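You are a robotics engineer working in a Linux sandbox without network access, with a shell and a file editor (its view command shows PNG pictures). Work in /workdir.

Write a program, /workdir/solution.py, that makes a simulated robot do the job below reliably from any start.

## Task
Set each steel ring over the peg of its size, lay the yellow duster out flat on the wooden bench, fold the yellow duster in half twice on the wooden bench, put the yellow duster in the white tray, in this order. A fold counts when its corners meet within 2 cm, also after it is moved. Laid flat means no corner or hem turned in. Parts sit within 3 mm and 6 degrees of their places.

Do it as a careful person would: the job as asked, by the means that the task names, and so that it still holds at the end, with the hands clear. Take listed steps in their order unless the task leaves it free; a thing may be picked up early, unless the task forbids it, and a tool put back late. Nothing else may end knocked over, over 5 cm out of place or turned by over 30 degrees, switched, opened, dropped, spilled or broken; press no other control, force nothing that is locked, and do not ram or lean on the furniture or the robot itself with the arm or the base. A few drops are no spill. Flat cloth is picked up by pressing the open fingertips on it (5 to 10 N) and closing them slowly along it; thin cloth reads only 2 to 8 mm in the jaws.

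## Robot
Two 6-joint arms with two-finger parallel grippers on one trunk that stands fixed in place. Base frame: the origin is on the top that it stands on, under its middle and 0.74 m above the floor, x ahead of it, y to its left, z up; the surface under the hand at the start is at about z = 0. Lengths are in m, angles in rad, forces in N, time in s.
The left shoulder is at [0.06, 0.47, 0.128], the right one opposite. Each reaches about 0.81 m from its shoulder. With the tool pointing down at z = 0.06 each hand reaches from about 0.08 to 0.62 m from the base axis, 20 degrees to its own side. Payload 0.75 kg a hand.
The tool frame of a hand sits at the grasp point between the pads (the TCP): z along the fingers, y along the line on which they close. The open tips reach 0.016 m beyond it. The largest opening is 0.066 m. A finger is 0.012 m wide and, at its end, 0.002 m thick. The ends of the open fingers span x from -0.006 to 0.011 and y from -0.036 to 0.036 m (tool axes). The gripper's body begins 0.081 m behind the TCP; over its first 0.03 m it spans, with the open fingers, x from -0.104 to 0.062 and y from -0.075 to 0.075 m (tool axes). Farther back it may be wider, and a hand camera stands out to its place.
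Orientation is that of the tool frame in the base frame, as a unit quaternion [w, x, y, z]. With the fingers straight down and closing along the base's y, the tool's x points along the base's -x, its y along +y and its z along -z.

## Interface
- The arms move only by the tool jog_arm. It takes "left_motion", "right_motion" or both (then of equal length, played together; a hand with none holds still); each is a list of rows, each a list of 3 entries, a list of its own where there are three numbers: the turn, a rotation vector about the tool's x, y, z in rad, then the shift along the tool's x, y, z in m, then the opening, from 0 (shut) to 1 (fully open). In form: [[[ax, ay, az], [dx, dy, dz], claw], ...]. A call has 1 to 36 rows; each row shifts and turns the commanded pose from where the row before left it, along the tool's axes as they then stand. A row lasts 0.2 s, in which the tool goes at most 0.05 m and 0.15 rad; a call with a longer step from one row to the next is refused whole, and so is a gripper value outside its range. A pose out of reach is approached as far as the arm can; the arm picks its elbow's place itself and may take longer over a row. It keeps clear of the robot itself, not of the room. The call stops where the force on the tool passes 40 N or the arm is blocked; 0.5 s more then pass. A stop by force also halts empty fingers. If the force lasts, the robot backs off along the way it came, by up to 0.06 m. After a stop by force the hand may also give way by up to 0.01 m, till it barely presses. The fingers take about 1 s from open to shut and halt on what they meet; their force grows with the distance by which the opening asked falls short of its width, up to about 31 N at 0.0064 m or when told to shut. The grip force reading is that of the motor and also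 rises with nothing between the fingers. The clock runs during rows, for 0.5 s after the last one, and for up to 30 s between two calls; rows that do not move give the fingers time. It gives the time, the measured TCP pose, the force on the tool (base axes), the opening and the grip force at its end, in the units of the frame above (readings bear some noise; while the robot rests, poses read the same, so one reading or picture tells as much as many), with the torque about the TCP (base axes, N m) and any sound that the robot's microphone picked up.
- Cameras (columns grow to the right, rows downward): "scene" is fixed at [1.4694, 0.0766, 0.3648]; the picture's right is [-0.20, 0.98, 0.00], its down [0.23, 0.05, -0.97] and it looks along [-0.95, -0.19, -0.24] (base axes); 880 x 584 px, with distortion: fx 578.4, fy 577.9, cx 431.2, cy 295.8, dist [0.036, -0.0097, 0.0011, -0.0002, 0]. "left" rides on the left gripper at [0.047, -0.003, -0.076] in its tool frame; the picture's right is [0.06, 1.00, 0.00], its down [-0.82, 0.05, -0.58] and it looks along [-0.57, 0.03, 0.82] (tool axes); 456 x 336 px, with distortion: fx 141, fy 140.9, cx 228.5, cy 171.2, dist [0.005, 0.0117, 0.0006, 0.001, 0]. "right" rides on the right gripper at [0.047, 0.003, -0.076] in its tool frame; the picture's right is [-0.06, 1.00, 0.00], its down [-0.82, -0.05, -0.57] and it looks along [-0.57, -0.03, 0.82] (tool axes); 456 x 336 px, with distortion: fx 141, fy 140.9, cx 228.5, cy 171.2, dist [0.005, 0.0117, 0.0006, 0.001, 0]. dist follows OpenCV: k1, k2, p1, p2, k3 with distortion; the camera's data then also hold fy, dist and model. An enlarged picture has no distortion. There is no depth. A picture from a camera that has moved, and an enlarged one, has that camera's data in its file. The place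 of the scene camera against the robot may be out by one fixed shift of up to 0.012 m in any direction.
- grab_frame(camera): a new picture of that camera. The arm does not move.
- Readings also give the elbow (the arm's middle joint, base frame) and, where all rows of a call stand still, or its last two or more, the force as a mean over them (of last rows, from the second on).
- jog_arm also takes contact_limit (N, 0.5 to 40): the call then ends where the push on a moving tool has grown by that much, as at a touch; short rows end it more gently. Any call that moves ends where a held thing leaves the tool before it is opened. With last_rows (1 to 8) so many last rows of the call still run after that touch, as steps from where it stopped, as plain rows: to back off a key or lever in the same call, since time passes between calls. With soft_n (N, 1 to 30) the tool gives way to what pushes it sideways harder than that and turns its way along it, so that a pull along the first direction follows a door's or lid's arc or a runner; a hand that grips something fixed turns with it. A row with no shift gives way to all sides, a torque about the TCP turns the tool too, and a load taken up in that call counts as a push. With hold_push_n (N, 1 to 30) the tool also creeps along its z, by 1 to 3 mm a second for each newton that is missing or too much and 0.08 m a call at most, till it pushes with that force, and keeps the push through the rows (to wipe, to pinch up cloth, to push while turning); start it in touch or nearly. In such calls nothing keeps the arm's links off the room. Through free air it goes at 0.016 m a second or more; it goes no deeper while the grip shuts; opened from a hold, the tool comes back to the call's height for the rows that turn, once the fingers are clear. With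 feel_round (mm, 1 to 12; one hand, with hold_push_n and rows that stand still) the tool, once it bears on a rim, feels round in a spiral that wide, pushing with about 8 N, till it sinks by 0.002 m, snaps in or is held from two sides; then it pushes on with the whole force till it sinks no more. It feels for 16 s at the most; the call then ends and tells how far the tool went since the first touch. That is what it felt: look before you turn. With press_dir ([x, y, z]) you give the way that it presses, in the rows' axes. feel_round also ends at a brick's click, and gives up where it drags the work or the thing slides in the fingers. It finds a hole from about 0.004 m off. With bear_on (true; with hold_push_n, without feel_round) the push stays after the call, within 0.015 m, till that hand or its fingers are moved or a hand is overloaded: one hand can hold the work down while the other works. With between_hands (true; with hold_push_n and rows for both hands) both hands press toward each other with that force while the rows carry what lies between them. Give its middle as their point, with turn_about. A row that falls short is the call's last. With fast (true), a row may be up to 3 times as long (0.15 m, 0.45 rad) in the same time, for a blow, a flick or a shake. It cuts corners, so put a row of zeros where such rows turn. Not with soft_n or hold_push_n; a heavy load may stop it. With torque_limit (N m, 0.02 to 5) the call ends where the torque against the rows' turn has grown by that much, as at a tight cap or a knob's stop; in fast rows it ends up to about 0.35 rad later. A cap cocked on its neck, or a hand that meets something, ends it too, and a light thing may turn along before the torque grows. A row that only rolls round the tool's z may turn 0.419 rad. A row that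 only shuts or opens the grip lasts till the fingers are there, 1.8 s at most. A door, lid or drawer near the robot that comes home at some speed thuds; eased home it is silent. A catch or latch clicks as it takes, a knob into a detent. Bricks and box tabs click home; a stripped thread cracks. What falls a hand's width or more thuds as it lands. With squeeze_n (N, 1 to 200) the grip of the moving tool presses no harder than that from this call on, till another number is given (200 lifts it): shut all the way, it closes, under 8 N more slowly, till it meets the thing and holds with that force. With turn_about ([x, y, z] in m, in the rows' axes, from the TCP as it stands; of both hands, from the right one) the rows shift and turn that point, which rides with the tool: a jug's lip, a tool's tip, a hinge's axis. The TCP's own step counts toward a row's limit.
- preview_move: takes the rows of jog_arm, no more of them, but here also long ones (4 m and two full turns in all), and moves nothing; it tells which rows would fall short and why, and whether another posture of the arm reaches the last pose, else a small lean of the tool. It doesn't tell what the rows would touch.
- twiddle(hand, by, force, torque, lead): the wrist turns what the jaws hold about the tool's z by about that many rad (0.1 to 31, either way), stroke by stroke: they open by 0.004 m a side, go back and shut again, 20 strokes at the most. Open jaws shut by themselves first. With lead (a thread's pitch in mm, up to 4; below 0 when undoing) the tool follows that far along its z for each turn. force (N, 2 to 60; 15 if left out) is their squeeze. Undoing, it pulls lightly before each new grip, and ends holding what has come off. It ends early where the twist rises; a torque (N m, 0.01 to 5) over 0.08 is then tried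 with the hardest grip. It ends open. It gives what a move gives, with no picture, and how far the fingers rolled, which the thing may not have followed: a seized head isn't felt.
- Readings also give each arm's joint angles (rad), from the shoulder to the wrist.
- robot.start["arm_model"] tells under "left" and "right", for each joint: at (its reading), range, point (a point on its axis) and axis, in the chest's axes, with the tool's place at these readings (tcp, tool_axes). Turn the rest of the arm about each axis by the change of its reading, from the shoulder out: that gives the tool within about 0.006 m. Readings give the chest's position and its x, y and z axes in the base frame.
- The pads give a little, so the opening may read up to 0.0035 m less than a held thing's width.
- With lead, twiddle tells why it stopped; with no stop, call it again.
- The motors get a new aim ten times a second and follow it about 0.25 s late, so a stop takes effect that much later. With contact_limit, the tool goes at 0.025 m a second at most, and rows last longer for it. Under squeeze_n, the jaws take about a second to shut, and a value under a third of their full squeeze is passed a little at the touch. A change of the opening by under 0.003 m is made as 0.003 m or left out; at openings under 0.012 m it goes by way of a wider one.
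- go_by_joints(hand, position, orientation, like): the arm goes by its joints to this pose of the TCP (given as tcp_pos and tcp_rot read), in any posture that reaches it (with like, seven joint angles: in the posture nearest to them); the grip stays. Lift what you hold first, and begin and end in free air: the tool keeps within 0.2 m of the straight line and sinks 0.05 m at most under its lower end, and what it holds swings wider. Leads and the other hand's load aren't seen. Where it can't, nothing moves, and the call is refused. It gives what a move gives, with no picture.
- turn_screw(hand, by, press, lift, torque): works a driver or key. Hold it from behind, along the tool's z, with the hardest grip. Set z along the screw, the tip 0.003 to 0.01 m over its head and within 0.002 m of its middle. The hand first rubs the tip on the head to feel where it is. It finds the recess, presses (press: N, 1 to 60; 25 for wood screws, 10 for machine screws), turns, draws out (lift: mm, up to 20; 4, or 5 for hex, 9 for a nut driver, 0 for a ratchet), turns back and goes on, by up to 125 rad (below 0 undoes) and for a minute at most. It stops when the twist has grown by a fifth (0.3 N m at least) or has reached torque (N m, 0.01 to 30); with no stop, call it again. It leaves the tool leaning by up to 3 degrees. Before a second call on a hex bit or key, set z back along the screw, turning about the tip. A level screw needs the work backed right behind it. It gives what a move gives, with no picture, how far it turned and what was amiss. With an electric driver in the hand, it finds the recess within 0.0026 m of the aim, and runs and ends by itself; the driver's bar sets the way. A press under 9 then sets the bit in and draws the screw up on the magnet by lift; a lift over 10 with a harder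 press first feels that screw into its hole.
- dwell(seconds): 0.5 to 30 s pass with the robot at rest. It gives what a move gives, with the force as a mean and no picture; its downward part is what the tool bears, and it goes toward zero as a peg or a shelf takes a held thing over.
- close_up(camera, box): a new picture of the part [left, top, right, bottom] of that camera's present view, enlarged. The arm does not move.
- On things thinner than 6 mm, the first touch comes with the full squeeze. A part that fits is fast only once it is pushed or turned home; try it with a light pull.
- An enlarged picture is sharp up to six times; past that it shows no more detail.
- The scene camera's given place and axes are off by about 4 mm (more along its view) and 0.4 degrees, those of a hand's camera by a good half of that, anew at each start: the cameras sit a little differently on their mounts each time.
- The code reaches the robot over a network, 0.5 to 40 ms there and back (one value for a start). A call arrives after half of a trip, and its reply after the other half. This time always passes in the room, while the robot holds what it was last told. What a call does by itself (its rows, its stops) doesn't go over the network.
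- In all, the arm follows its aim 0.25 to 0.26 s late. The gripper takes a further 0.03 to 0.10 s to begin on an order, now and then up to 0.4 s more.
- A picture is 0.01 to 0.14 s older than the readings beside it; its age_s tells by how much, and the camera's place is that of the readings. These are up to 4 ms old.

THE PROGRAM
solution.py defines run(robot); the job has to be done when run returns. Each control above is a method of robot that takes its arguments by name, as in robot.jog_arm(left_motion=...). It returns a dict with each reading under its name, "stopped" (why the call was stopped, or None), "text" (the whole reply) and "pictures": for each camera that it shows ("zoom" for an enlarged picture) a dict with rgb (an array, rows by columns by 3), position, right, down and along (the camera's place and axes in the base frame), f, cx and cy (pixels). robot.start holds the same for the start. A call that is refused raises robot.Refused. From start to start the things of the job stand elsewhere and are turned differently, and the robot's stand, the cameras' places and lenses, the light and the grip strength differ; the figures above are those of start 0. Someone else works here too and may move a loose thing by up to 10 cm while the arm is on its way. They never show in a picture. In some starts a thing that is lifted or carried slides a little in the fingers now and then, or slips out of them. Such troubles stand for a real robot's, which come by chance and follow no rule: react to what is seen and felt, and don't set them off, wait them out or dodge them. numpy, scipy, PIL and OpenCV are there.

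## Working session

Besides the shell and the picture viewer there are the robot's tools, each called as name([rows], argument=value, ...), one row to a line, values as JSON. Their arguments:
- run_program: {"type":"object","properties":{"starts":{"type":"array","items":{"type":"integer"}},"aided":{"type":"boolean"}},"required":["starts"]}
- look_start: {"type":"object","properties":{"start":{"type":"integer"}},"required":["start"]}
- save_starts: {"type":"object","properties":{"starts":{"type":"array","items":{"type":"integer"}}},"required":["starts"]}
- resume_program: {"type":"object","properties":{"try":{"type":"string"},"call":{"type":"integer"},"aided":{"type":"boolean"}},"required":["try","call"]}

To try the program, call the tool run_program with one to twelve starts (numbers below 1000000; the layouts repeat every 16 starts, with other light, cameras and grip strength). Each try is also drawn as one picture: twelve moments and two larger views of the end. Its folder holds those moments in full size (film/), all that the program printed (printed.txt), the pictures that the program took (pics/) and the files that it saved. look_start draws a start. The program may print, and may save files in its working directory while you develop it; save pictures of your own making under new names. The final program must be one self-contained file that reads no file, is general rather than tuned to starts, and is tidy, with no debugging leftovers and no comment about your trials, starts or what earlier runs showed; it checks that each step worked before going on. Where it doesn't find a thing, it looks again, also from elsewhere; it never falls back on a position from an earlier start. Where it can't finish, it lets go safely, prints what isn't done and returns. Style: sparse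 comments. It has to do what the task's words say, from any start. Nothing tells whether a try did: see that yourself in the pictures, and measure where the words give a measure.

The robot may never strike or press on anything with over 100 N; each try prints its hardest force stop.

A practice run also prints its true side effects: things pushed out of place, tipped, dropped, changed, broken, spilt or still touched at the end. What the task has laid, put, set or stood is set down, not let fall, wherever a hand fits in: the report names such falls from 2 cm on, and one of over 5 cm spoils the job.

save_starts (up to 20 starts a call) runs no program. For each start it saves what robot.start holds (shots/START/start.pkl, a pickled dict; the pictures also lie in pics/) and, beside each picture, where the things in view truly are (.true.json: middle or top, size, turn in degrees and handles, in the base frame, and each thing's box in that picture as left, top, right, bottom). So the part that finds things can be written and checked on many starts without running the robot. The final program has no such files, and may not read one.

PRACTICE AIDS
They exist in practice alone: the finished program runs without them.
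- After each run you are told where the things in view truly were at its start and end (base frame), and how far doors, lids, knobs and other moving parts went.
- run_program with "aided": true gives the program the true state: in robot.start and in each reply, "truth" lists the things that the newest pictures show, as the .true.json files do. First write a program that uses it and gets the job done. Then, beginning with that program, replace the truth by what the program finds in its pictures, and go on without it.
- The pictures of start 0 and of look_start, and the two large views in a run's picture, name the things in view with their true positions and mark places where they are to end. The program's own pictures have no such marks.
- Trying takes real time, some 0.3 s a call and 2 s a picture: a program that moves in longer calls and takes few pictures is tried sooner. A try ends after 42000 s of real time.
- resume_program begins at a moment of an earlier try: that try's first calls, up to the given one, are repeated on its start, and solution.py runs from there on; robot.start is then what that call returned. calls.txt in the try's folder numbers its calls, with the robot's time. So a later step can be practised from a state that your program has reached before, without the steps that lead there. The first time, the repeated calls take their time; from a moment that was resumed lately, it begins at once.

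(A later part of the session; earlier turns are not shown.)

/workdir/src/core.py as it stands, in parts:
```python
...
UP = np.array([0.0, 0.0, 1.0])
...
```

View /tmp/a.png

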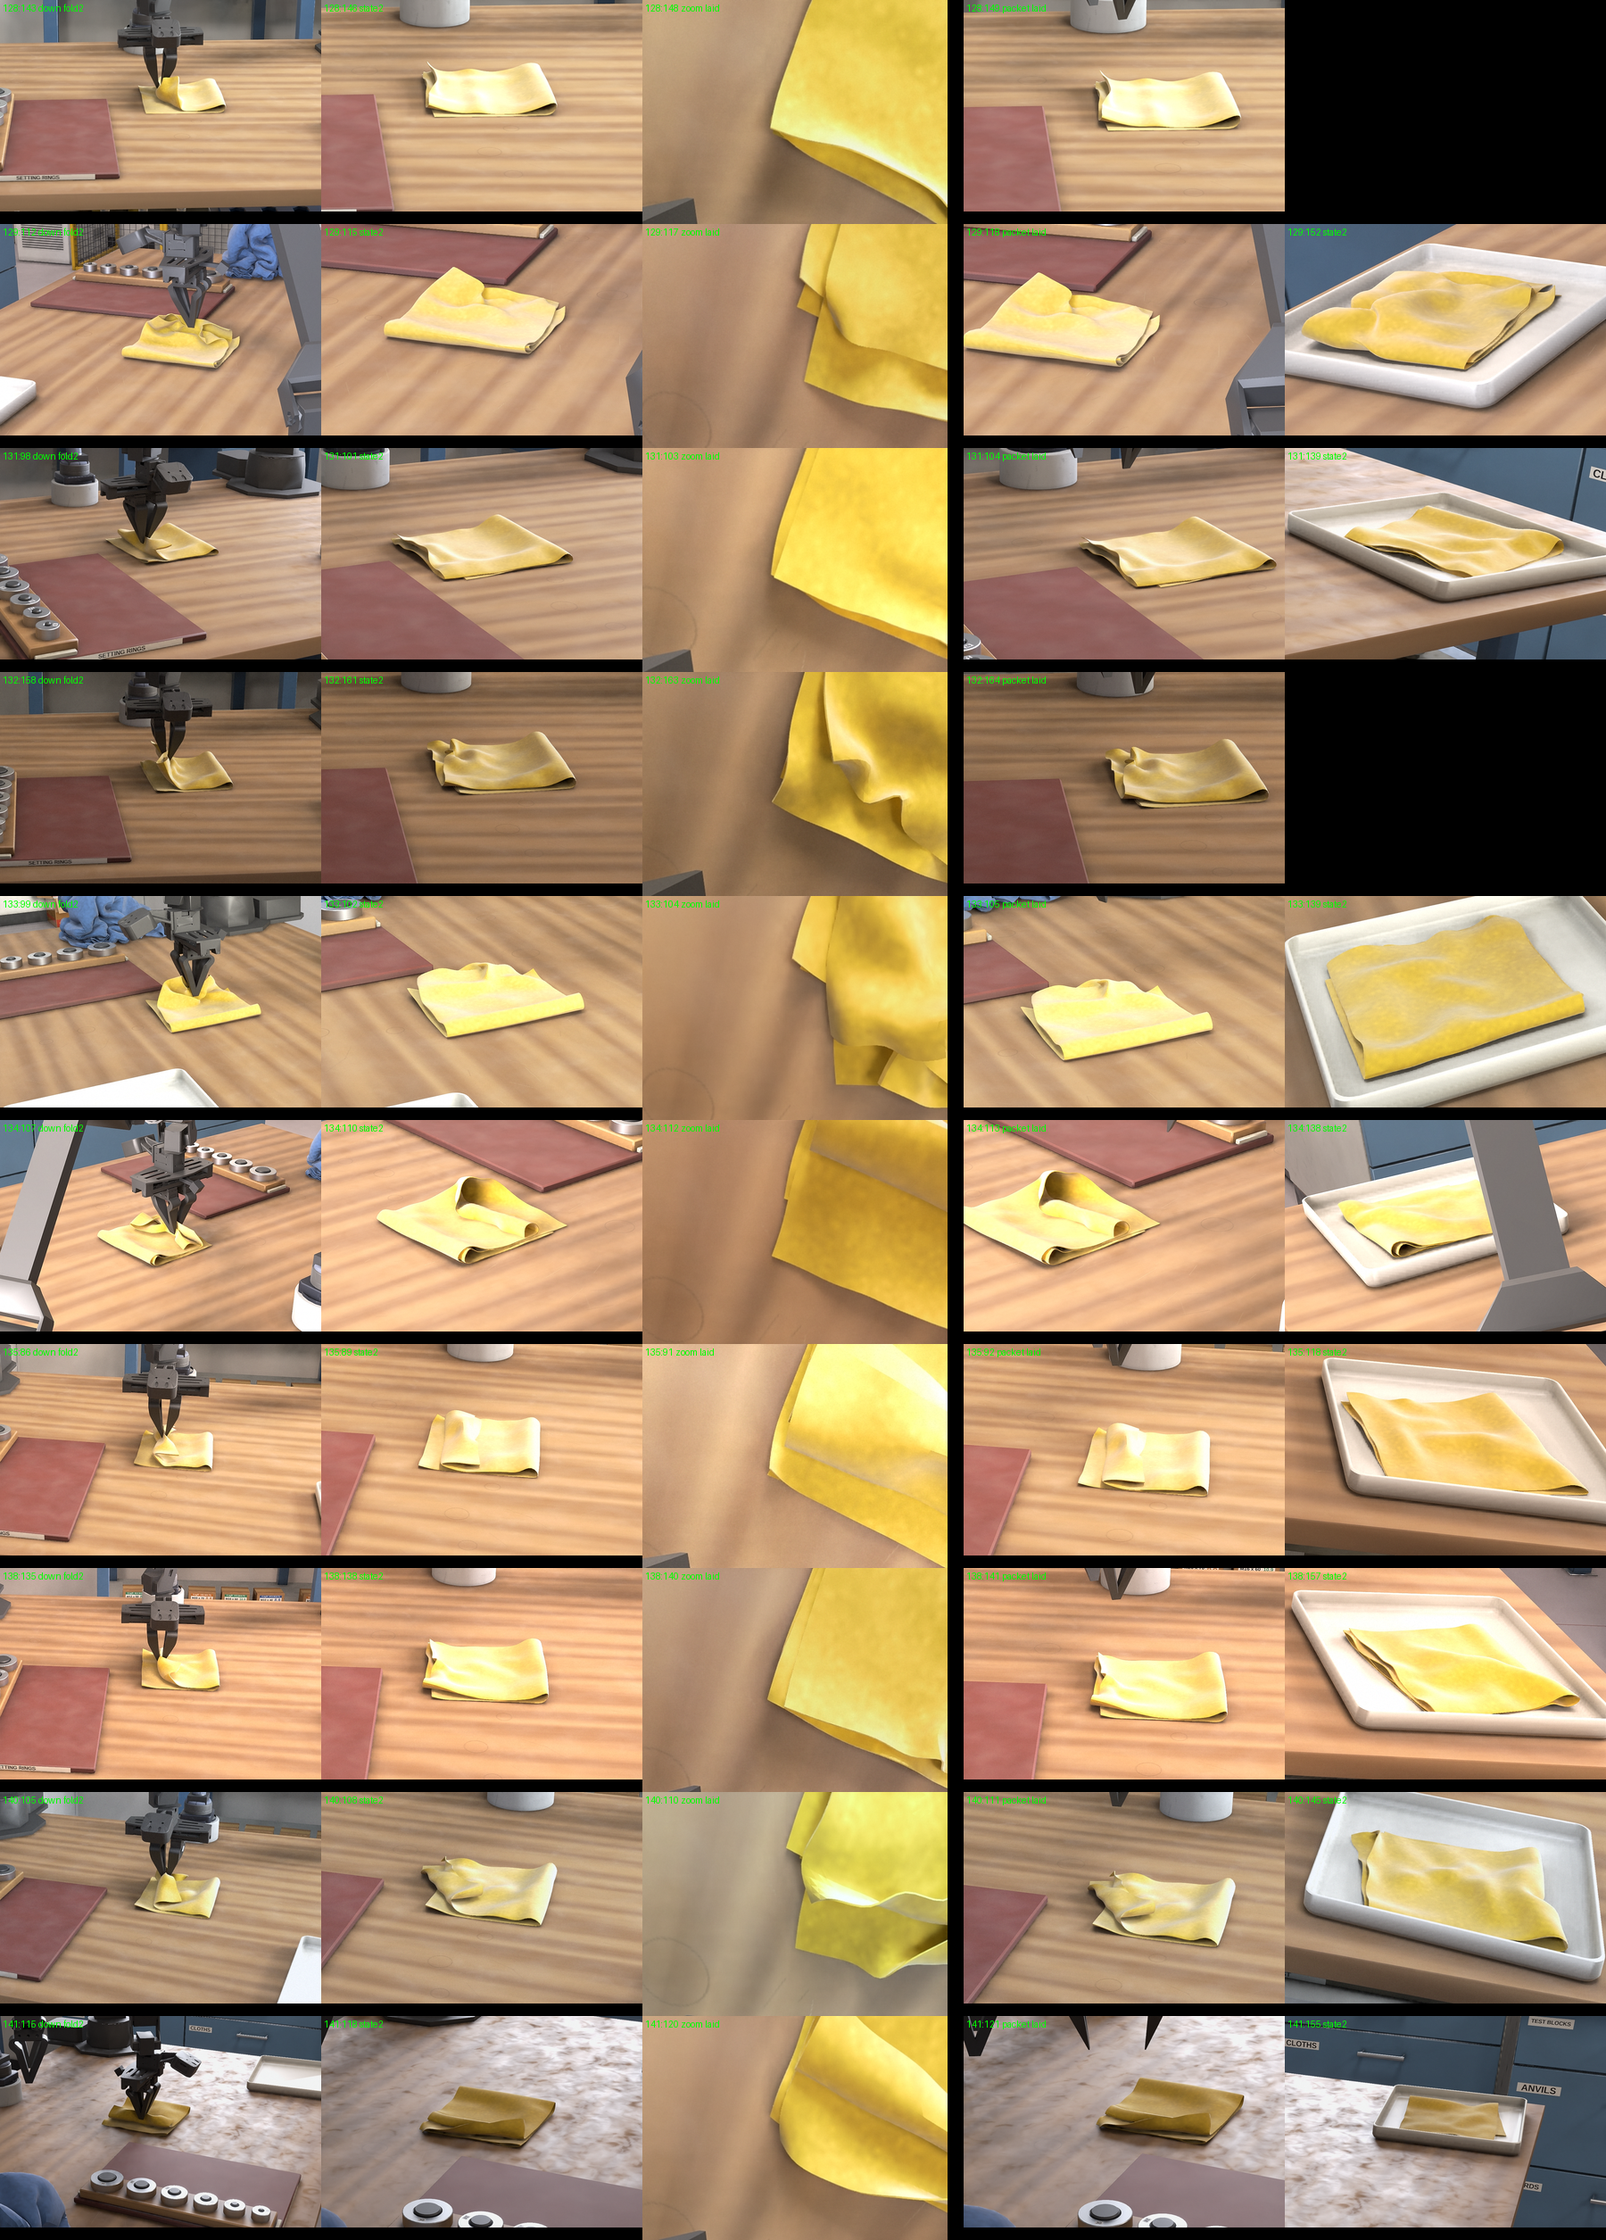

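View /tmp/b.png

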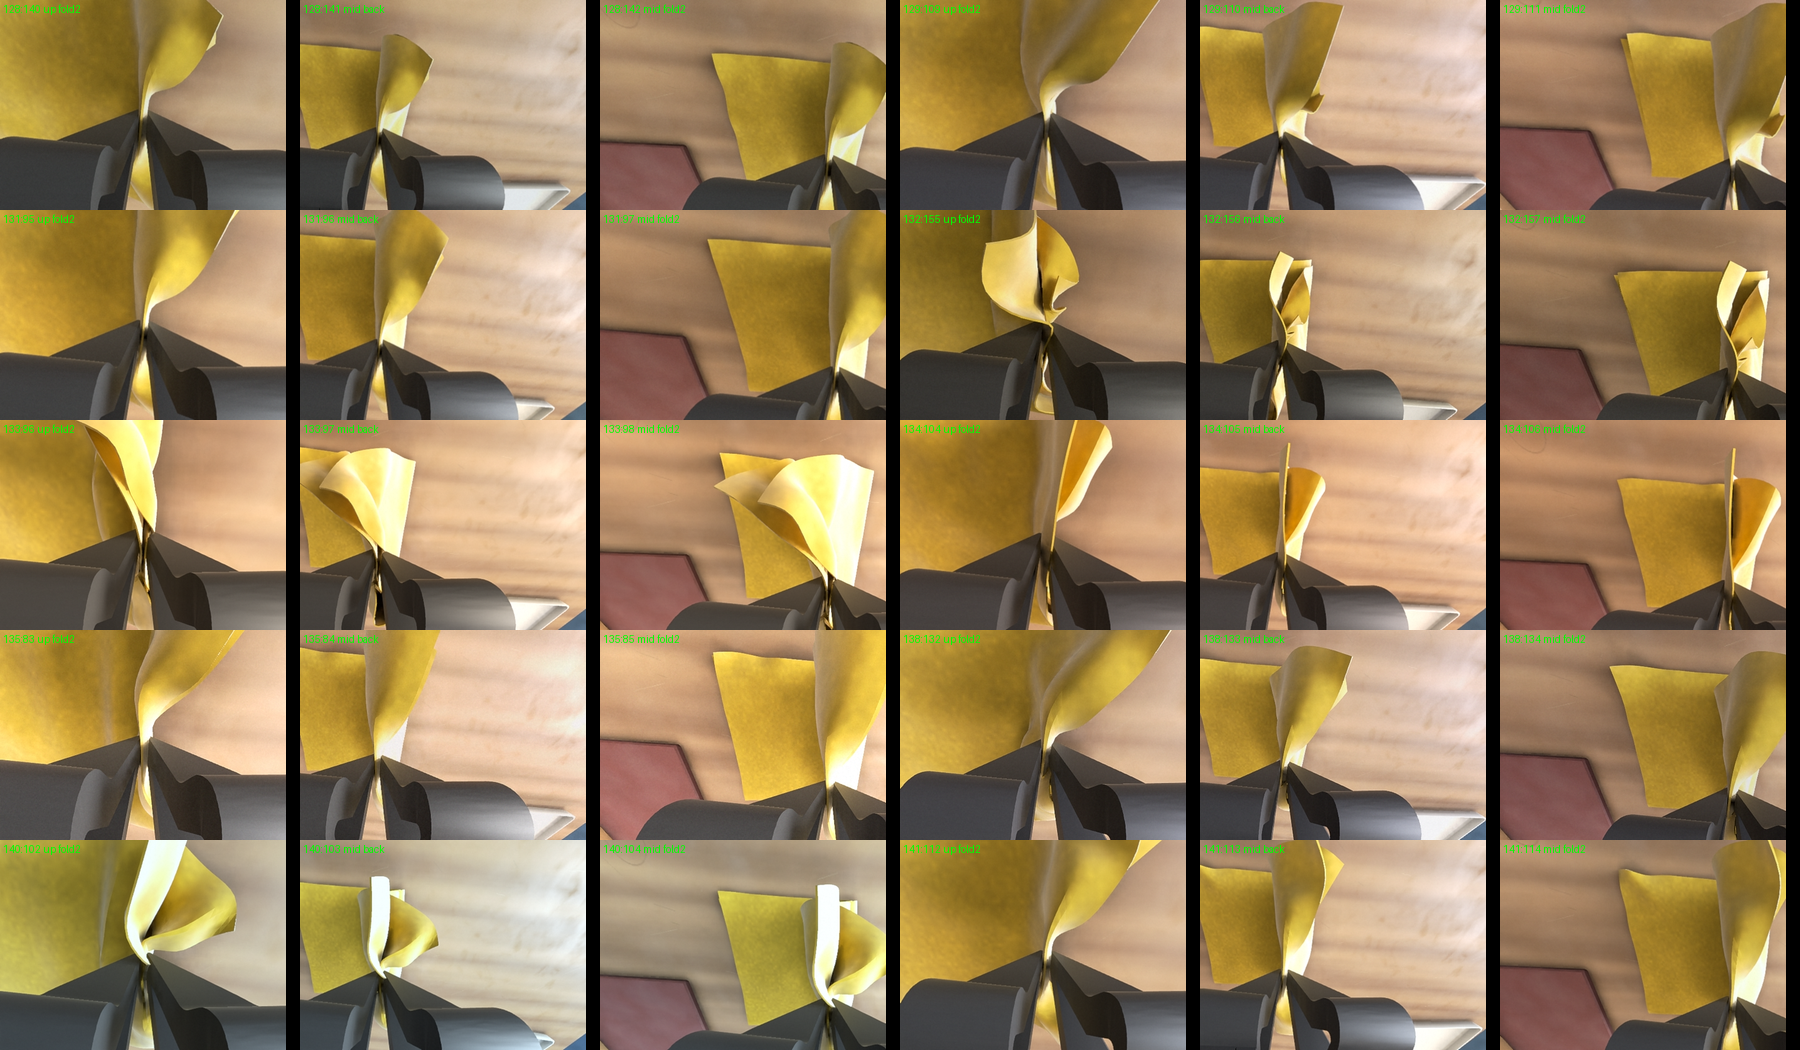

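```bash
cd /workdir
for s in runs/028_start*; do echo "== $s"; grep -a "DUSTER sheet\|DUSTER hang fold1\|DUSTER down fold1\|MEASURE\|corners from\|PINCH fold2" $s/log.txt | grep -a -B7 -A1 "PINCH fold2" | grep -av "MEASURE 1\|hang"| cut -c1-220; done; python3 exp/util.py 6 300 'take fold2|state1#|down fold1' runs/028_start12[89] runs/028_start13[1234578] runs/028_start14[01]
```

```text
== runs/028_start128
MEASURE 0 blunt [0, 10, 1, 5] sides [294, 292, 295, 295] dents [1, 2, 1, 2] moved [[-1, 1], [0, -1], [0, 0], [-1, 0]] own [0, 3, 2, 1] z [3, 9, 1, 8] err [[0, 3], [11, -11], [2, -3], [2, 4]]
   corners from tips [[-115, -277, -51], [-112, 11, -47], [108, 22, -54], [100, -259, -46]]
   corners from tips [[-114, -19, -46], [-111, 269, -42], [109, 280, -49], [101, -1, -41]]
DUSTER down fold1 open 0.47 top 0.024 own [[276, -50, 5], [278, 242, 8], [279, 252, 1], [292, -31, 1]] sides [292  12 283  25] diag [302 273]
DUSTER sheet open 0.51 top 0.008 own [[277, -50, 5], [278, 241, 8], [279, 252, 1], [292, -31, 1]] sides [291  13 283  25] diag [302 272]
PINCH fold2 left 42 step 1.8 off [ 0.5 -0.8  1.5] roll -2/-43 tilt 0.00 F 11.6 w 3.1 OK
   corners from tips [[-61, -236, -30], [-50, 25, 14], [-41, 29, -4], [-45, -217, -34]]
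== runs/028_start129
MEASURE 0 blunt [5, -1, 4, 1] sides [293, 289, 294, 294] dents [0, 1, 1, 1] moved [[-1, 0], [-1, -1], [-1, 0], [0, 0]] own [1, 0, 3, 2] z [10, 5, 1, 1] err [[-7, -2], [-5, 5], [0, 1], [-3, -1]]
   corners from tips [[119, -281, -45], [-114, -269, -37], [-109, 23, -46], [116, 11, -46]]
   corners from tips [[121, -20, -41], [-112, -8, -33], [-107, 284, -42], [119, 272, -42]]
DUSTER down fold1 open 0.48 top 0.027 own [[280, -51, 2], [276, -41, 11], [281, 253, 8], [287, 244, 5]] sides [ 14 294  11 295] diag [304 285]
DUSTER sheet open 0.52 top 0.013 own [[281, -52, 2], [277, -41, 12], [282, 252, 10], [288, 242, 6]] sides [ 15 293  12 294] diag [304 283]
PINCH fold2 left 42 step 1.8 off [ 1.4  1.1 -0.1] roll 10/-43 tilt 0.00 F 12.1 w 2.1 OK
   corners from tips [[-67, -237, -34], [-71, -227, -23], [-50, 34, 23], [-33, 27, -6]]
== runs/028_start130
== runs/028_start131
MEASURE 0 blunt [-1, 2, 2, 6] sides [294, 290, 290, 295] dents [3, 1, 0, 1] moved [[1, 0], [1, -2], [2, -1], [1, 0]] own [2, 3, 0, 1] z [1, 7, 1, 2] err [[2, 3], [4, 3], [-1, 2], [-1, 4]]
   corners from tips [[107, 28, -54], [-111, 2, -54], [-93, -288, -55], [136, -261, -49]]
   corners from tips [[85, 283, -49], [-133, 256, -49], [-115, -33, -50], [114, -6, -44]]
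DUSTER down fold1 open 0.47 top 0.035 own [[274, 240, 1], [273, 234, 3], [281, -59, 2], [287, -54, 1]] sides [  6 293   8 294] diag [299 288]
DUSTER sheet open 0.51 top 0.013 own [[274, 240, 1], [273, 234, 3], [281, -59, 3], [287, -54, 1]] sides [  6 293   8 294] diag [299 288]
PINCH fold2 left 42 step 1.8 off [ 0.7 -1.1  0.7] roll -5/-43 tilt 0.00 F 8.5 w 3.0 OK
   corners from tips [[-58, 30, -6], [-63, 27, 5], [-66, -243, -31], [-60, -238, -33]]
== runs/028_start132
MEASURE 0 blunt [3, 1, 10, 5] sides [294, 293, 292, 295] dents [2, 1, 1, 1] moved [[0, -1], [1, -1], [0, 0], [-1, 0]] own [3, 0, 1, 2] z [2, 1, 1, 5] err [[-7, -2], [-7, -2], [-1, 10], [-4, 2]]
   corners from tips [[130, -269, -54], [113, 15, -54], [-106, 13, -50], [-93, -276, -53]]
   corners from tips [[119, -10, -52], [103, 274, -52], [-116, 272, -48], [-103, -17, -51]]
DUSTER down fold1 open 0.46 top 0.036 own [[288, -47, 7], [292, 236, 11], [280, 249, 11], [285, -44, 6]] sides [283  18 293   4] diag [296 280]
DUSTER sheet open 0.5 top 0.014 own [[288, -47, 7], [294, 236, 10], [281, 249, 10], [286, -44, 6]] sides [283  18 293   4] diag [296 280]
PINCH fold2 left 42 step 1.8 off [ 0.6 -0.2  1.6] roll 1/-43 tilt 0.00 F 10.4 w 2.3 OK
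   corners from tips [[-46, -232, -29], [-28, 7, 10], [-38, -14, 37], [-49, -229, -30]]
== runs/028_start133
MEASURE 0 blunt [3, 1, 3, 0] sides [295, 291, 294, 293] dents [1, 1, 1, 1] moved [[0, 1], [1, 0], [1, 1], [0, 1]] own [3, 2, 1, 0] z [8, 1, 1, 1] err [[-1, 1], [1, 5], [5, 2], [-4, -1]]
   corners from tips [[-112, 16, -48], [109, 15, -48], [115, -278, -48], [-115, -279, -41]]
   corners from tips [[-113, 278, -40], [108, 277, -40], [114, -16, -40], [-116, -17, -33]]
DUSTER down fold1 open 0.46 top 0.033 own [[278, 246, 9], [283, 245, 6], [276, -49, 1], [271, -49, 9]] sides [  6 294   9 295] diag [295 294]
DUSTER sheet open 0.51 top 0.012 own [[279, 247, 9], [283, 246, 7], [276, -48, 1], [272, -48, 9]] sides [  5 294   9 295] diag [295 294]
PINCH fold2 left 42 step 1.8 off [ 1.2 -0.2  0.7] roll -7/-43 tilt 0.00 F 10.9 w 2.9 OK
   corners from tips [[-61, -37, 7], [-47, -25, 20], [-69, -230, -34], [-73, -229, -26]]
== runs/028_start134
MEASURE 0 blunt [0, 4, 3, 2] sides [289, 290, 294, 291] dents [1, 2, 2, 1] moved [[0, 1], [-1, 1], [0, 1], [-1, 1]] own [2, 3, 0, 1] z [1, 1, 6, 1] err [[-4, 2], [-1, -3], [-2, 0], [-3, -2]]
   corners from tips [[119, 19, -40], [-112, 17, -45], [-118, -276, -45], [119, -267, -44]]
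   corners from tips [[119, 280, -35], [-112, 278, -40], [-118, -15, -40], [119, -6, -39]]
DUSTER down fold1 open 0.48 top 0.025 own [[284, 253, 1], [278, 247, 1], [277, -50, 1], [296, -28, 1]] sides [  8 297  29 281] diag [303 276]
DUSTER sheet open 0.5 top 0.012 own [[284, 253, 1], [278, 247, 1], [278, -49, 1], [297, -27, 1]] sides [  8 296  29 280] diag [302 275]
PINCH fold2 left 48 step 1.8 off [0.6 0.8 0.8] roll 1/-38 tilt 0.00 F 9.5 w 2.4 OK
   corners from tips [[-42, 27, -4], [-55, 11, 28], [-53, -236, -36], [-35, -213, -36]]
== runs/028_start135
MEASURE 0 blunt [5, 0, 5, -1] sides [292, 291, 291, 294] dents [1, 1, 2, 1] moved [[0, -2], [-1, -5], [2, -4], [2, -2]] own [1, 2, 3, 0] z [8, 3, 1, 1] err [[-9, -4], [-9, 2], [-2, 2], [-6, -2]]
   corners from tips [[-108, 19, -46], [-114, -270, -39], [120, -279, -44], [118, 12, -46]]
   corners from tips [[-101, 281, -42], [-108, -8, -35], [126, -17, -40], [123, 274, -42]]
DUSTER down fold1 open 0.45 top 0.025 own [[287, 247, 2], [286, -43, 9], [287, -50, 1], [292, 245, 1]] sides [290  11 295   5] diag [297 288]
DUSTER sheet open 0.52 top 0.01 own [[287, 247, 2], [286, -44, 9], [287, -50, 1], [292, 244, 1]] sides [291  10 294   6] diag [297 288]
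PINCH fold2 left 48 step 1.8 off [1.4 1.3 1.1] roll 3/-38 tilt 0.00 F 8.1 w 2.9 OK
   corners from tips [[-53, 31, 20], [-61, -221, -26], [-60, -227, -34], [-47, 33, 14]]
== runs/028_start137
MEASURE 0 blunt [0, 5, 1, 4] sides [294, 293, 293, 293] dents [2, 1, 0, 2] moved [[0, 0], [0, -1], [1, 0], [0, 0]] own [0, 3, 2, 1] z [1, 1, 1, 7] err [[2, 2], [1, -5], [1, -4], [1, 0]]
   corners from tips [[-122, -274, -50], [-110, 17, -44], [113, 23, -50], [118, -268, -50]]
   corners from tips [[-122, -15, -33], [-110, 276, -27], [113, 282, -33], [118, -9, -33]]
DUSTER down fold1 open 0.45 top 0.025 own [[277, 3, 1], [274, 296, 8], [281, 304, 1], [289, 6, 1]] sides [293  13 298  12] diag [301 290]
DUSTER sheet open 0.51 top 0.013 own [[287, 1, 9], [276, 294, 8], [281, 304, 1], [291, 7, 6]] sides [293  13 297   8] diag [303 287]
PINCH fold2 left 48 step 1.8 off [0.5 1.5 1.6] roll 4/-38 tilt 0.00 F 8.5 w 3.1 OK
   corners from tips [[-46, -236, -30], [-47, 27, 12], [-34, 32, -2], [-42, -230, -32]]
== runs/028_start138
MEASURE 0 blunt [0, 2, 1, 4] sides [296, 293, 294, 293] dents [2, 1, 1, 1] moved [[-1, 2], [0, 0], [0, 0], [0, 0]] own [0, 1, 2, 3] z [1, 1, 1, 8] err [[-4, 6], [0, 3], [-3, 1], [-3, 4]]
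   corners from tips [[-119, -279, -48], [116, -278, -48], [122, 18, -48], [-114, 14, -41]]
   corners from tips [[-116, -21, -42], [119, -20, -42], [125, 276, -42], [-111, 272, -35]]
DUSTER down fold1 open 0.46 top 0.034 own [[277, -51, 14], [282, -46, 9], [286, 251, 1], [279, 243, 9]] sides [  9 297  13 294] diag [302 289]
DUSTER sheet open 0.53 top 0.015 own [[281, -52, 15], [285, -48, 10], [286, 248, 1], [283, 240, 9]] sides [  8 296  12 292] diag [300 288]
PINCH fold2 left 48 step 1.8 off [0.5 0.3 2.2] roll -6/-38 tilt 0.00 F 10.2 w 2.8 OK
   corners from tips [[-64, -232, -22], [-61, -228, -26], [-42, 37, -2], [-51, 33, 19]]
== runs/028_start140
MEASURE 0 blunt [1, 2, 3, -1] sides [293, 290, 288, 293] dents [3, 1, 1, 1] moved [[1, 1], [1, 0], [0, 0], [2, 0]] own [3, 0, 1, 2] z [1, 1, 1, 1] err [[4, 0], [4, 4], [5, 3], [2, -3]]
   corners from tips [[120, -273, -42], [108, 18, -42], [-119, 15, -42], [-114, -280, -42]]
   corners from tips [[113, -13, -40], [101, 278, -40], [-126, 275, -40], [-121, -20, -40]]
DUSTER down fold1 open 0.44 top 0.034 own [[281, -52, 3], [280, 243, 11], [272, 244, 14], [275, -51, 3]] sides [295   9 295   6] diag [296 294]
DUSTER sheet open 0.51 top 0.015 own [[281, -52, 3], [281, 243, 12], [273, 244, 15], [275, -51, 3]] sides [295   9 295   6] diag [296 294]
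PINCH fold2 left 48 step 1.8 off [ 0.7 -0.2 -1.2] roll -6/-38 tilt 0.00 F 13.8 w 2.4 OK
   corners from tips [[-54, -232, -28], [-26, 37, 6], [-53, -2, 33], [-60, -231, -28]]
== runs/028_start141
MEASURE 0 blunt [0, 2, 1, 7] sides [291, 290, 290, 289] dents [2, 1, 2, 3] moved [[-1, 0], [0, 1], [-1, 2], [-2, 0]] own [0, 1, 2, 3] z [1, 2, 1, 8] err [[4, -2], [3, -1], [2, -5], [2, 5]]
   corners from tips [[-140, -262, -48], [92, -278, -47], [116, 13, -48], [-112, 15, -40]]
   corners from tips [[-119, -3, -41], [113, -19, -40], [137, 272, -41], [-91, 274, -33]]
DUSTER down fold1 open 0.45 top 0.034 own [[271, -44, 1], [279, -42, 1], [281, 254, 1], [281, 239, 10]] sides [  8 296  17 283] diag [298 281]
DUSTER sheet open 0.49 top 0.01 own [[273, -44, 1], [279, -42, 1], [281, 254, 1], [281, 238, 10]] sides [  6 296  18 282] diag [298 280]
PINCH fold2 left 48 step 1.8 off [1.8 1.  1.8] roll 5/-38 tilt 0.00 F 10.0 w 4.6 OK
   corners from tips [[-79, -226, -37], [-73, -224, -37], [-56, 44, 0], [-64, 29, 14]]
```

View /tmp/a.png

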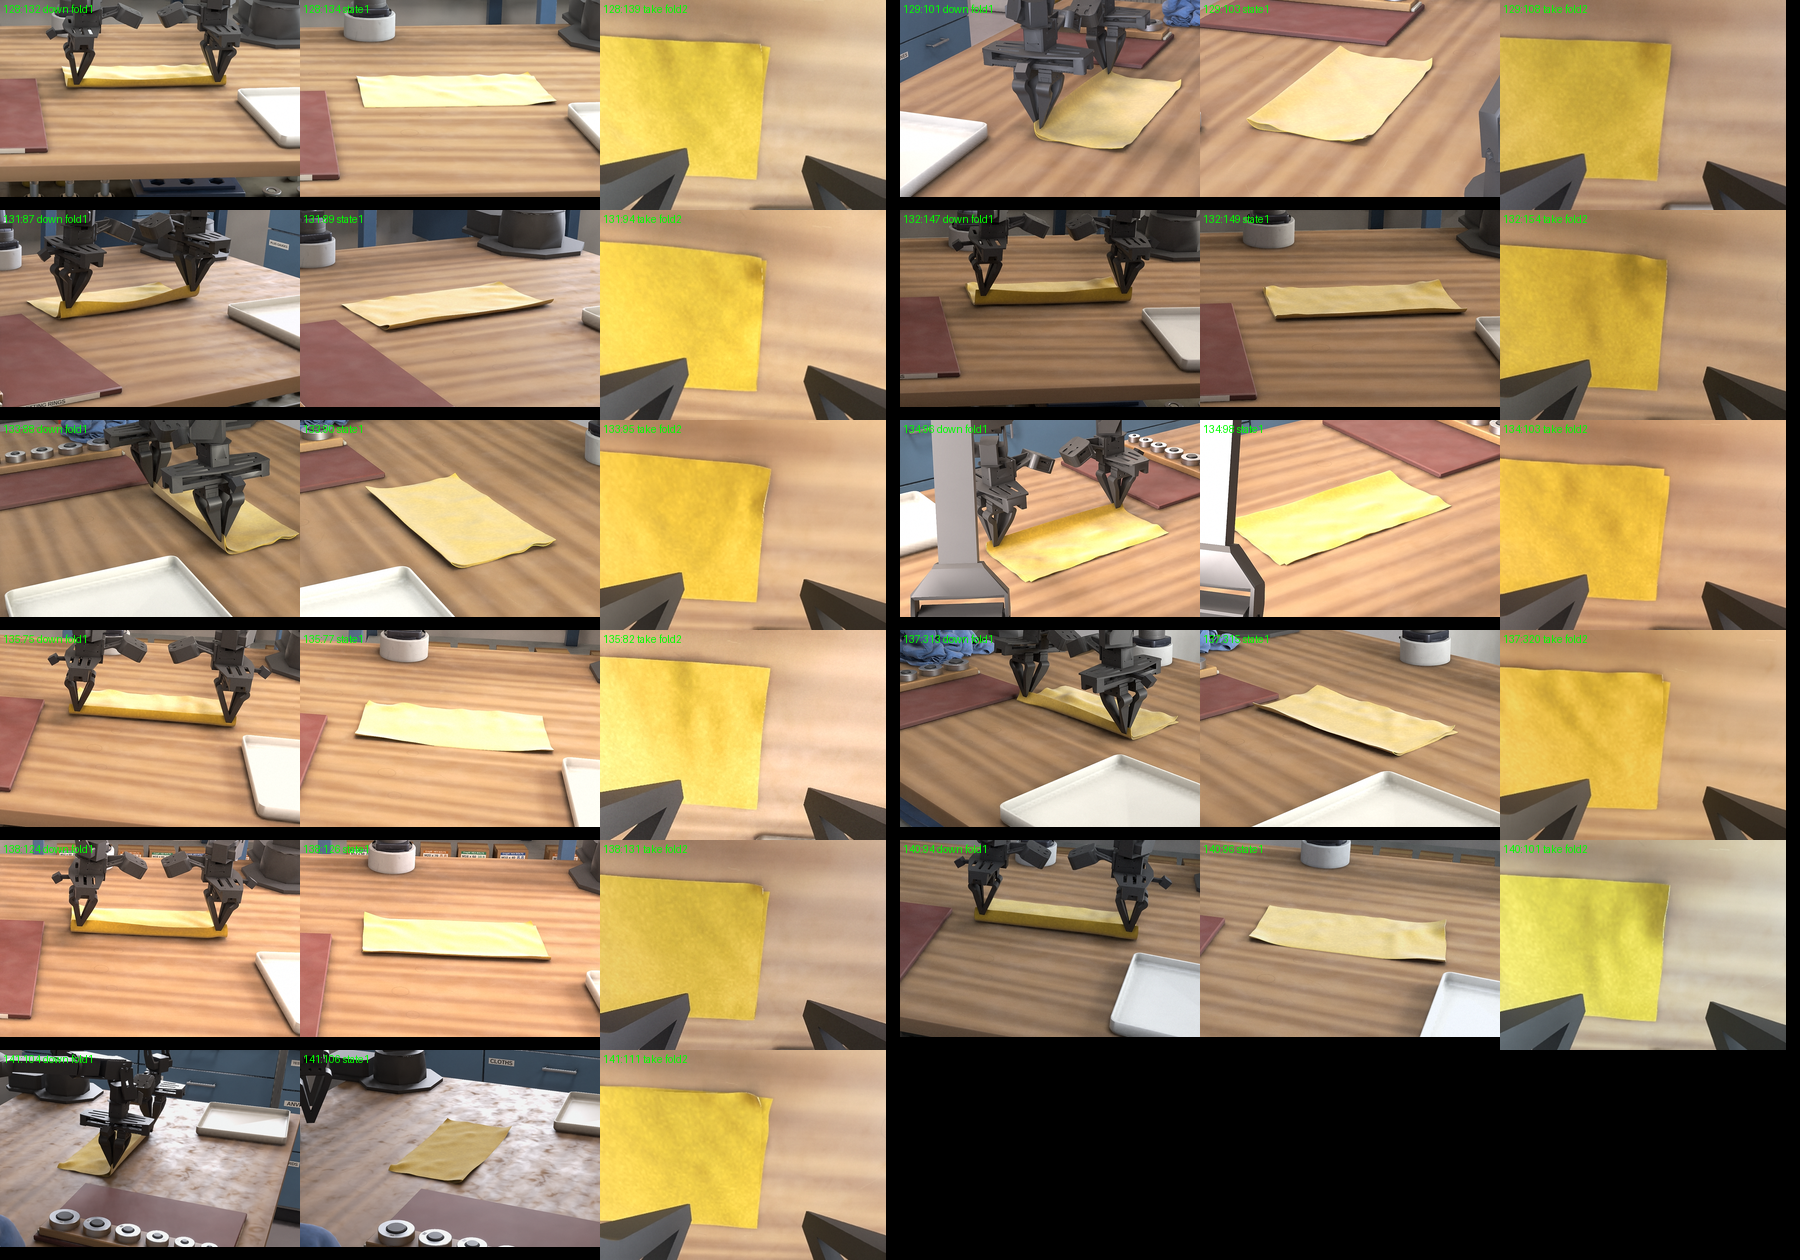

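```bash
cd /workdir; for s in runs/026_start* runs/027_start*; do grep -a "DUSTER sheet\|DUSTER hang fold2\|DUSTER down fold2\|corners from\|PINCH fold2" $s/log.txt | grep -a -B1 -A5 "PINCH fold2 left" | grep -av "^--" | sed "s/^/${s##*t} /; s/sides.*//; s/off \[[^]]*\]//" | cut -c1-150 | awk '!(/corners/ && c++%2)'; done | head -120
```

```text
100 DUSTER sheet open 0.5 top 0.012 own [[312, -108, 3], [313, -94, 2], [316, 193, 5], [311, 188, 1]] 
100 PINCH fold2 left 50  roll 0/0 tilt -0.20 F 9.9 w 3.0 OK
100    corners from tips [[39, -114, -37], [37, -96, -38], [18, 125, -34], [15, 125, -39]]
100 PINCH fold2 right 50  roll -8/0 tilt -0.20 F 9.1 w 6.2 OK
100 DUSTER hang fold2 open 0.08 top 0.18 own [[341, -137, 33], [348, -134, 60], [342, -125, 36], [332, -134, 35]] 
100 DUSTER down fold2 open 0.23 top 0.041 own [[342, -31, 6], [342, -14, 5], [344, -17, 1], [334, -26, 5]] 
100 DUSTER sheet open 0.51 top 0.013 own [[301, -98, 10], [302, -95, 7], [302, 200, 4], [298, 191, 1]] 
100 PINCH fold2 left 50  roll -1/0 tilt -0.20 F 7.3 w 1.8 OK
100    corners from tips [[4, -136, -32], [13, -115, -41], [15, 127, -39], [9, 121, -42]]
100 PINCH fold2 right 50  roll -5/0 tilt -0.20 F 7.8 w 3.0 OK
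100 DUSTER hang fold2 open 0.1 top 0.174 own [[276, -115, 1], [305, -137, 27], [324, -114, 20], [251, -86, 1]] 
100 DUSTER down fold2 open 0.25 top 0.028 own [[278, -22, 9], [304, -24, 2], [325, -18, 1], [250, -26, 1]] 
101 DUSTER sheet open 0.5 top 0.016 own [[301, -113, 16], [301, -106, 10], [304, 186, 4], [309, 171, 6]] 
101 PINCH fold2 left 50  roll -2/0 tilt -0.20 F 8.0 w 2.6 OK
101    corners from tips [[44, -92, -40], [26, -113, -39], [12, 106, -45], [17, 91, -45]]
101 PINCH fold2 right 50  roll -2/0 tilt -0.20 F 8.2 w 2.2 OK
101 DUSTER hang fold2 open 0.08 top 0.188 own [[345, -145, 63], [319, -150, 40], [323, -133, 35], [321, -130, 50]] 
101 DUSTER down fold2 open 0.24 top 0.047 own [[336, -25, 8], [308, -38, 15], [315, -35, 1], [318, -17, 1]] 
103 DUSTER sheet open 0.51 top 0.012 own [[319, -100, 3], [315, 192, 7], [311, 193, 1], [298, -89, 1]] 
103 PINCH fold2 left 46  roll -2/0 tilt -0.20 F 7.9 w 2.1 OK
103    corners from tips [[44, -103, -52], [23, 111, -46], [24, 116, -52], [17, -105, -52]]
103 PINCH fold2 right 46  roll -1/0 tilt -0.20 F 7.7 w 1.6 OK
103 DUSTER hang fold2 open 0.09 top 0.185 own [[347, -159, 53], [325, -127, 40], [340, -136, 37], [325, -141, 46]] 
103 DUSTER down fold2 open 0.24 top 0.041 own [[339, -37, 2], [339, -16, 1], [337, -32, 1], [315, -25, 2]] 
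103 DUSTER sheet open 0.53 top 0.013 own [[313, -106, 1], [319, -105, 6], [317, 187, 1], [312, 191, 1]] 
103 PINCH fold2 left 50  roll -3/0 tilt -0.20 F 10.0 w 2.8 OK
103    corners from tips [[26, -117, -42], [30, -111, -36], [18, 121, -42], [12, 124, -42]]
103 PINCH fold2 right 50  roll -1/0 tilt -0.20 F 9.6 w 2.5 OK
104 DUSTER sheet open 0.51 top 0.01 own [[311, -106, 1], [307, -104, 1], [307, 194, 1], [308, 186, 1]] 
104 PINCH fold2 left 46  roll -4/0 tilt -0.20 F 9.5 w 2.0 OK
104    corners from tips [[36, -123, -38], [21, -142, -38], [-16, 130, -37], [-5, 113, -38]]
104 PINCH fold2 right 46  roll -6/0 tilt -0.20 F 10.3 w 2.6 OK
104 DUSTER hang fold2 open 0.1 top 0.184 own [[333, -141, 42], [246, -126, 1], [246, -109, 1], [312, -122, 42]] 
104 DUSTER down fold2 open 0.28 top 0.029 own [[329, -37, 2], [266, -75, 1], [256, -74, 1], [316, -6, 2]] 
104 DUSTER sheet open 0.51 top 0.013 own [[310, 186, 1], [306, -107, 8], [310, -105, 9], [307, 180, 10]] 
104 PINCH fold2 left 46  roll -2/0 tilt -0.20 F 9.5 w 2.9 OK
104    corners from tips [[21, 112, -37], [32, -120, -28], [46, -100, -34], [12, 104, -28]]
104 PINCH fold2 right 46  roll -1/0 tilt -0.20 F 9.8 w 2.4 OK
104 DUSTER hang fold2 open 0.08 top 0.174 own [[330, -129, 29], [321, -148, 30], [342, -152, 50], [324, -114, 38]] 
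104 DUSTER down fold2 open 0.23 top 0.032 own [[335, -34, 1], [326, -35, 12], [346, -20, 10], [325, -10, 1]] 
105 DUSTER sheet open 0.51 top 0.012 own [[311, 190, 1], [306, -93, 5], [305, -105, 1], [309, 192, 1]] 
105 PINCH fold2 left 46  roll -6/0 tilt -0.20 F 8.7 w 2.7 OK
105    corners from tips [[13, 122, -39], [26, -109, -34], [28, -123, -39], [12, 126, -39]]
105 PINCH fold2 right 46  roll -2/0 tilt -0.20 F 8.6 w 7.4 OK
105 DUSTER hang fold2 open 0.08 top 0.174 own [[332, -106, 30], [319, -137, 42], [324, -123, 23], [331, -106, 25]] 
105 DUSTER down fold2 open 0.25 top 0.037 own [[340, -16, 2], [320, -27, 8], [325, -42, 8], [331, -26, 2]] 
106 DUSTER sheet open 0.53 top 0.014 own [[316, -109, 6], [298, -92, 1], [312, 189, 2], [318, 179, 7]] 
106 PINCH fold2 left 46  roll -5/0 tilt -0.20 F 10.0 w 2.0 OK
106    corners from tips [[43, -121, -37], [10, -128, -40], [-8, 132, -40], [2, 116, -35]]
106 PINCH fold2 right 46  roll -6/0 tilt -0.20 F 10.0 w 2.0 OK
106 DUSTER hang fold2 open 0.12 top 0.173 own [[334, -137, 26], [207, -113, 1], [152, -71, 1], [303, -116, 25]] 
106 DUSTER down fold2 open 0.34 top 0.048 own [[347, -33, 2], [212, -73, 1], [141, -56, 1], [312, -32, 1]] 
109 DUSTER sheet open 0.52 top 0.014 own [[311, 198, 1], [309, -99, 1], [313, -101, 2], [312, 189, 1]] 
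109 PINCH fold2 left 46  roll -4/0 tilt -0.20 F 8.8 w 2.0 OK
109    corners from tips [[11, 129, -51], [0, -139, -51], [28, -116, -51], [13, 117, -51]]
109 PINCH fold2 right 46  roll -3/0 tilt -0.20 F 11.7 w 2.6 OK
109 DUSTER hang fold2 open 0.1 top 0.186 own [[298, -99, 15], [268, -143, 1], [336, -137, 44], [316, -108, 42]] 
109 DUSTER down fold2 open 0.27 top 0.033 own [[293, -47, 1], [279, -61, 10], [325, -34, 2], [301, -16, 5]] 
96 DUSTER sheet open 0.51 top 0.012 own [[314, -105, 5], [306, 187, 9], [301, 196, 1], [309, -97, 4]] 
96 PINCH fold2 left 46  roll -2/0 tilt -0.20 F 9.6 w 2.5 OK
96    corners from tips [[37, -112, -46], [34, 100, -45], [27, 116, -51], [31, -110, -47]]
96 PINCH fold2 right 46  roll -4/0 tilt -0.20 F 10.5 w 2.0 OK
96 DUSTER hang fold2 open 0.09 top 0.184 own [[338, -147, 43], [344, -97, 58], [339, -117, 37], [332, -123, 42]] 
96 DUSTER down fold2 open 0.24 top 0.03 own [[330, -38, 7], [343, -10, 1], [331, -36, 1], [327, -36, 6]] 
97 DUSTER sheet open 0.5 top 0.013 own [[308, -110, 4], [313, -100, 6], [314, 189, 1], [313, 184, 1]] 
97 PINCH fold2 left 46  roll -1/0 tilt -0.20 F 7.7 w 2.1 OK
97    corners from tips [[6, -148, -36], [30, -114, -40], [15, 120, -40], [15, 115, -40]]
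97 PINCH fold2 right 46  roll -4/0 tilt -0.20 F 9.1 w 2.3 OK
97 DUSTER hang fold2 open 0.11 top 0.181 own [[277, -143, 1], [331, -140, 43], [329, -121, 36], [255, -121, 1]] 
97 DUSTER down fold2 open 0.28 top 0.028 own [[285, -69, 4], [331, -30, 3], [342, -14, 4], [258, -31, 1]] 
97 DUSTER sheet open 0.5 top 0.014 own [[309, -104, 3], [312, 179, 1], [310, 192, 2], [295, -87, 1]] 
97 PINCH fold2 left 50  roll -2/0 tilt -0.20 F 8.6 w 1.8 OK
97    corners from tips [[41, -111, -38], [13, 118, -37], [14, 133, -38], [-1, -136, -38]]
97 PINCH fold2 right 50  roll -7/0 tilt -0.20 F 8.0 w 1.8 OK
97 DUSTER hang fold2 open 0.15 top 0.18 own [[345, -130, 46], [329, -121, 40], [210, -51, 2], [177, -122, 1]] 
97 DUSTER down fold2 open 0.32 top 0.04 own [[349, -21, 1], [327, -12, 2], [209, -24, 1], [146, -72, 33]] 
98 DUSTER sheet open 0.53 top 0.015 own [[312, 192, 1], [308, 180, 2], [318, -109, 1], [314, -105, 1]] 
98 PINCH fold2 left 46  roll 3/0 tilt -0.20 F 9.1 w 2.2 OK
98    corners from tips [[22, 119, -41], [18, 113, -40], [42, -120, -41], [36, -121, -41]]
98 PINCH fold2 right 46  roll -3/0 tilt -0.20 F 9.3 w 2.8 OK
98 DUSTER hang fold2 open 0.08 top 0.179 own [[339, -116, 32], [329, -119, 47], [347, -128, 43], [338, -129, 37]] 
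98 DUSTER down fold2 open 0.24 top 0.037 own [[338, -31, 2], [331, -9, 4], [345, -36, 1], [337, -36, 1]] 
99 DUSTER sheet open 0.52 top 0.015 own [[309, 184, 1], [294, -105, 8], [320, -97, 1], [304, 195, 6]] 
99 PINCH fold2 left 50  roll -7/0 tilt -0.18 F 10.0 w 3.1 OK
99    corners from tips [[23, 99, -44], [21, -118, -34], [44, -114, -44], [22, 115, -38]]
99 PINCH fold2 right 50  roll -10/0 tilt -0.18 F 9.5 w 1.7 OK
99 DUSTER hang fold2 open 0.09 top 0.172 own [[329, -115, 40], [309, -129, 28], [330, -116, 19], [327, -113, 22]] 
99 DUSTER down fold2 open 0.24 top 0.028 own [[342, -4, 1], [316, -33, 12], [342, -30, 1], [337, -28, 1]] 
99 DUSTER sheet open 0.49 top 0.015 own [[306, 187, 1], [307, -105, 4], [309, -102, 3], [312, 185, 5]] 
99 PINCH fold2 left 46  roll -5/0 tilt -0.20 F 9.4 w 2.7 OK
99    corners from tips [[10, 118, -42], [40, -113, -37], [52, -91, -42], [13, 110, -37]]
99 PINCH fold2 right 46  roll -5/0 tilt -0.20 F 9.4 w 2.0 OK
99 DUSTER hang fold2 open 0.08 top 0.175 own [[316, -126, 21], [319, -133, 22], [341, -136, 47], [310, -105, 30]] 
99 DUSTER down fold2 open 0.25 top 0.028 own [[328, -28, 2], [330, -32, 8], [344, -17, 1], [327, -17, 1]] 
112 DUSTER sheet open 0.51 top 0.014 own [[319, -92, 1], [292, 198, 1], [296, 207, 5], [321, -85, 8]] 
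112 PINCH fold2 left 52  roll -12/18 tilt -0.20 F 9.4 w 2.4 OK
112    corners from tips [[42, -133, -39], [18, 106, -39], [22, 110, -35], [46, -105, -32]]
112 PINCH fold2 right 52  roll -5/19 tilt -0.20 F 8.4 w 1.6 OK
112 DUSTER hang fold2 open 0.09 top 0.185 own [[300, 204, 16], [317, 209, 54], [323, 210, 55], [300, 193, 45]] 
112 DUSTER down fold2 open 0.25 top 0.033 own [[302, 68, 4], [325, 34, 1], [331, 38, 6], [329, 16, 1]] 
113 DUSTER sheet open 0.5 top 0.009 own [[310, -103, 1], [309, -96, 8], [303, 197, 2], [302, 193, 1]] 
113 PINCH fold2 left 52  roll -10/40 tilt -0.20 F 8.6 w 2.8 OK
113    corners from tips [[20, -107, -49], [23, -97, -46], [17, 114, -47], [16, 114, -49]]
113 PINCH fold2 right 52  roll -6/44 tilt -0.20 F 8.3 w 2.5 OK
113 DUSTER hang fold2 open 0.08 top 0.181 own [[294, 210, 30], [307, 195, 52], [299, 214, 35], [301, 209, 31]] 
113 DUSTER down fold2 open 0.24 top 0.033 own [[305, 48, 1], [314, 24, 1], [320, 57, 3], [322, 51, 1]] 
114 DUSTER sheet open 0.51 top 0.015 own [[299, 205, 2], [284, 197, 4], [338, -80, 1], [335, -88, 1]] 
114 PINCH fold2 left 60  roll -6/18 tilt -0.20 F 8.9 w 8.7 OK
114    corners from tips [[2, 104, -50], [-6, 93, -46], [36, -102, -50], [35, -113, -50]]
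114 PINCH fold2 right 60  roll -8/19 tilt -0.20 F 8.3 w 2.7 OK
114 DUSTER hang fold2 open 0.1 top 0.186 own [[252, 233, 18], [279, 232, 46], [304, 200, 37], [284, 209, 18]] 
114 DUSTER down fold2 open 0.25 top 0.039 own [[253, 72, 1], [295, 37, 4], [328, 16, 11], [281, 65, 1]] 
115 DUSTER sheet open 0.51 top 0.012 own [[291, 205, 2], [291, 201, 1], [322, -94, 1], [323, -81, 6]] 
115 PINCH fold2 left 60  roll -14/41 tilt -0.20 F 10.3 w 2.7 OK
115    corners from tips [[9, 116, -50], [3, 114, -50], [50, -100, -50], [52, -74, -45]]
115 PINCH fold2 right 60  roll -11/42 tilt -0.20 F 9.1 w 2.7 OK
115 DUSTER hang fold2 open 0.08 top 0.179 own [[309, 236, 37], [303, 215, 37], [311, 209, 27], [309, 179, 51]] 
115 DUSTER down fold2 open 0.24 top 0.031 own [[309, 58, 4], [307, 53, 2], [308, 52, 2], [318, 25, 1]] 
115 DUSTER sheet open 0.51 top 0.012 own [[323, -96, 2], [283, 199, 1], [272, 211, 2], [322, -72, 7]] 
115 PINCH fold2 left 60  roll -11/42 tilt -0.20 F 8.8 w 3.0 OK
```

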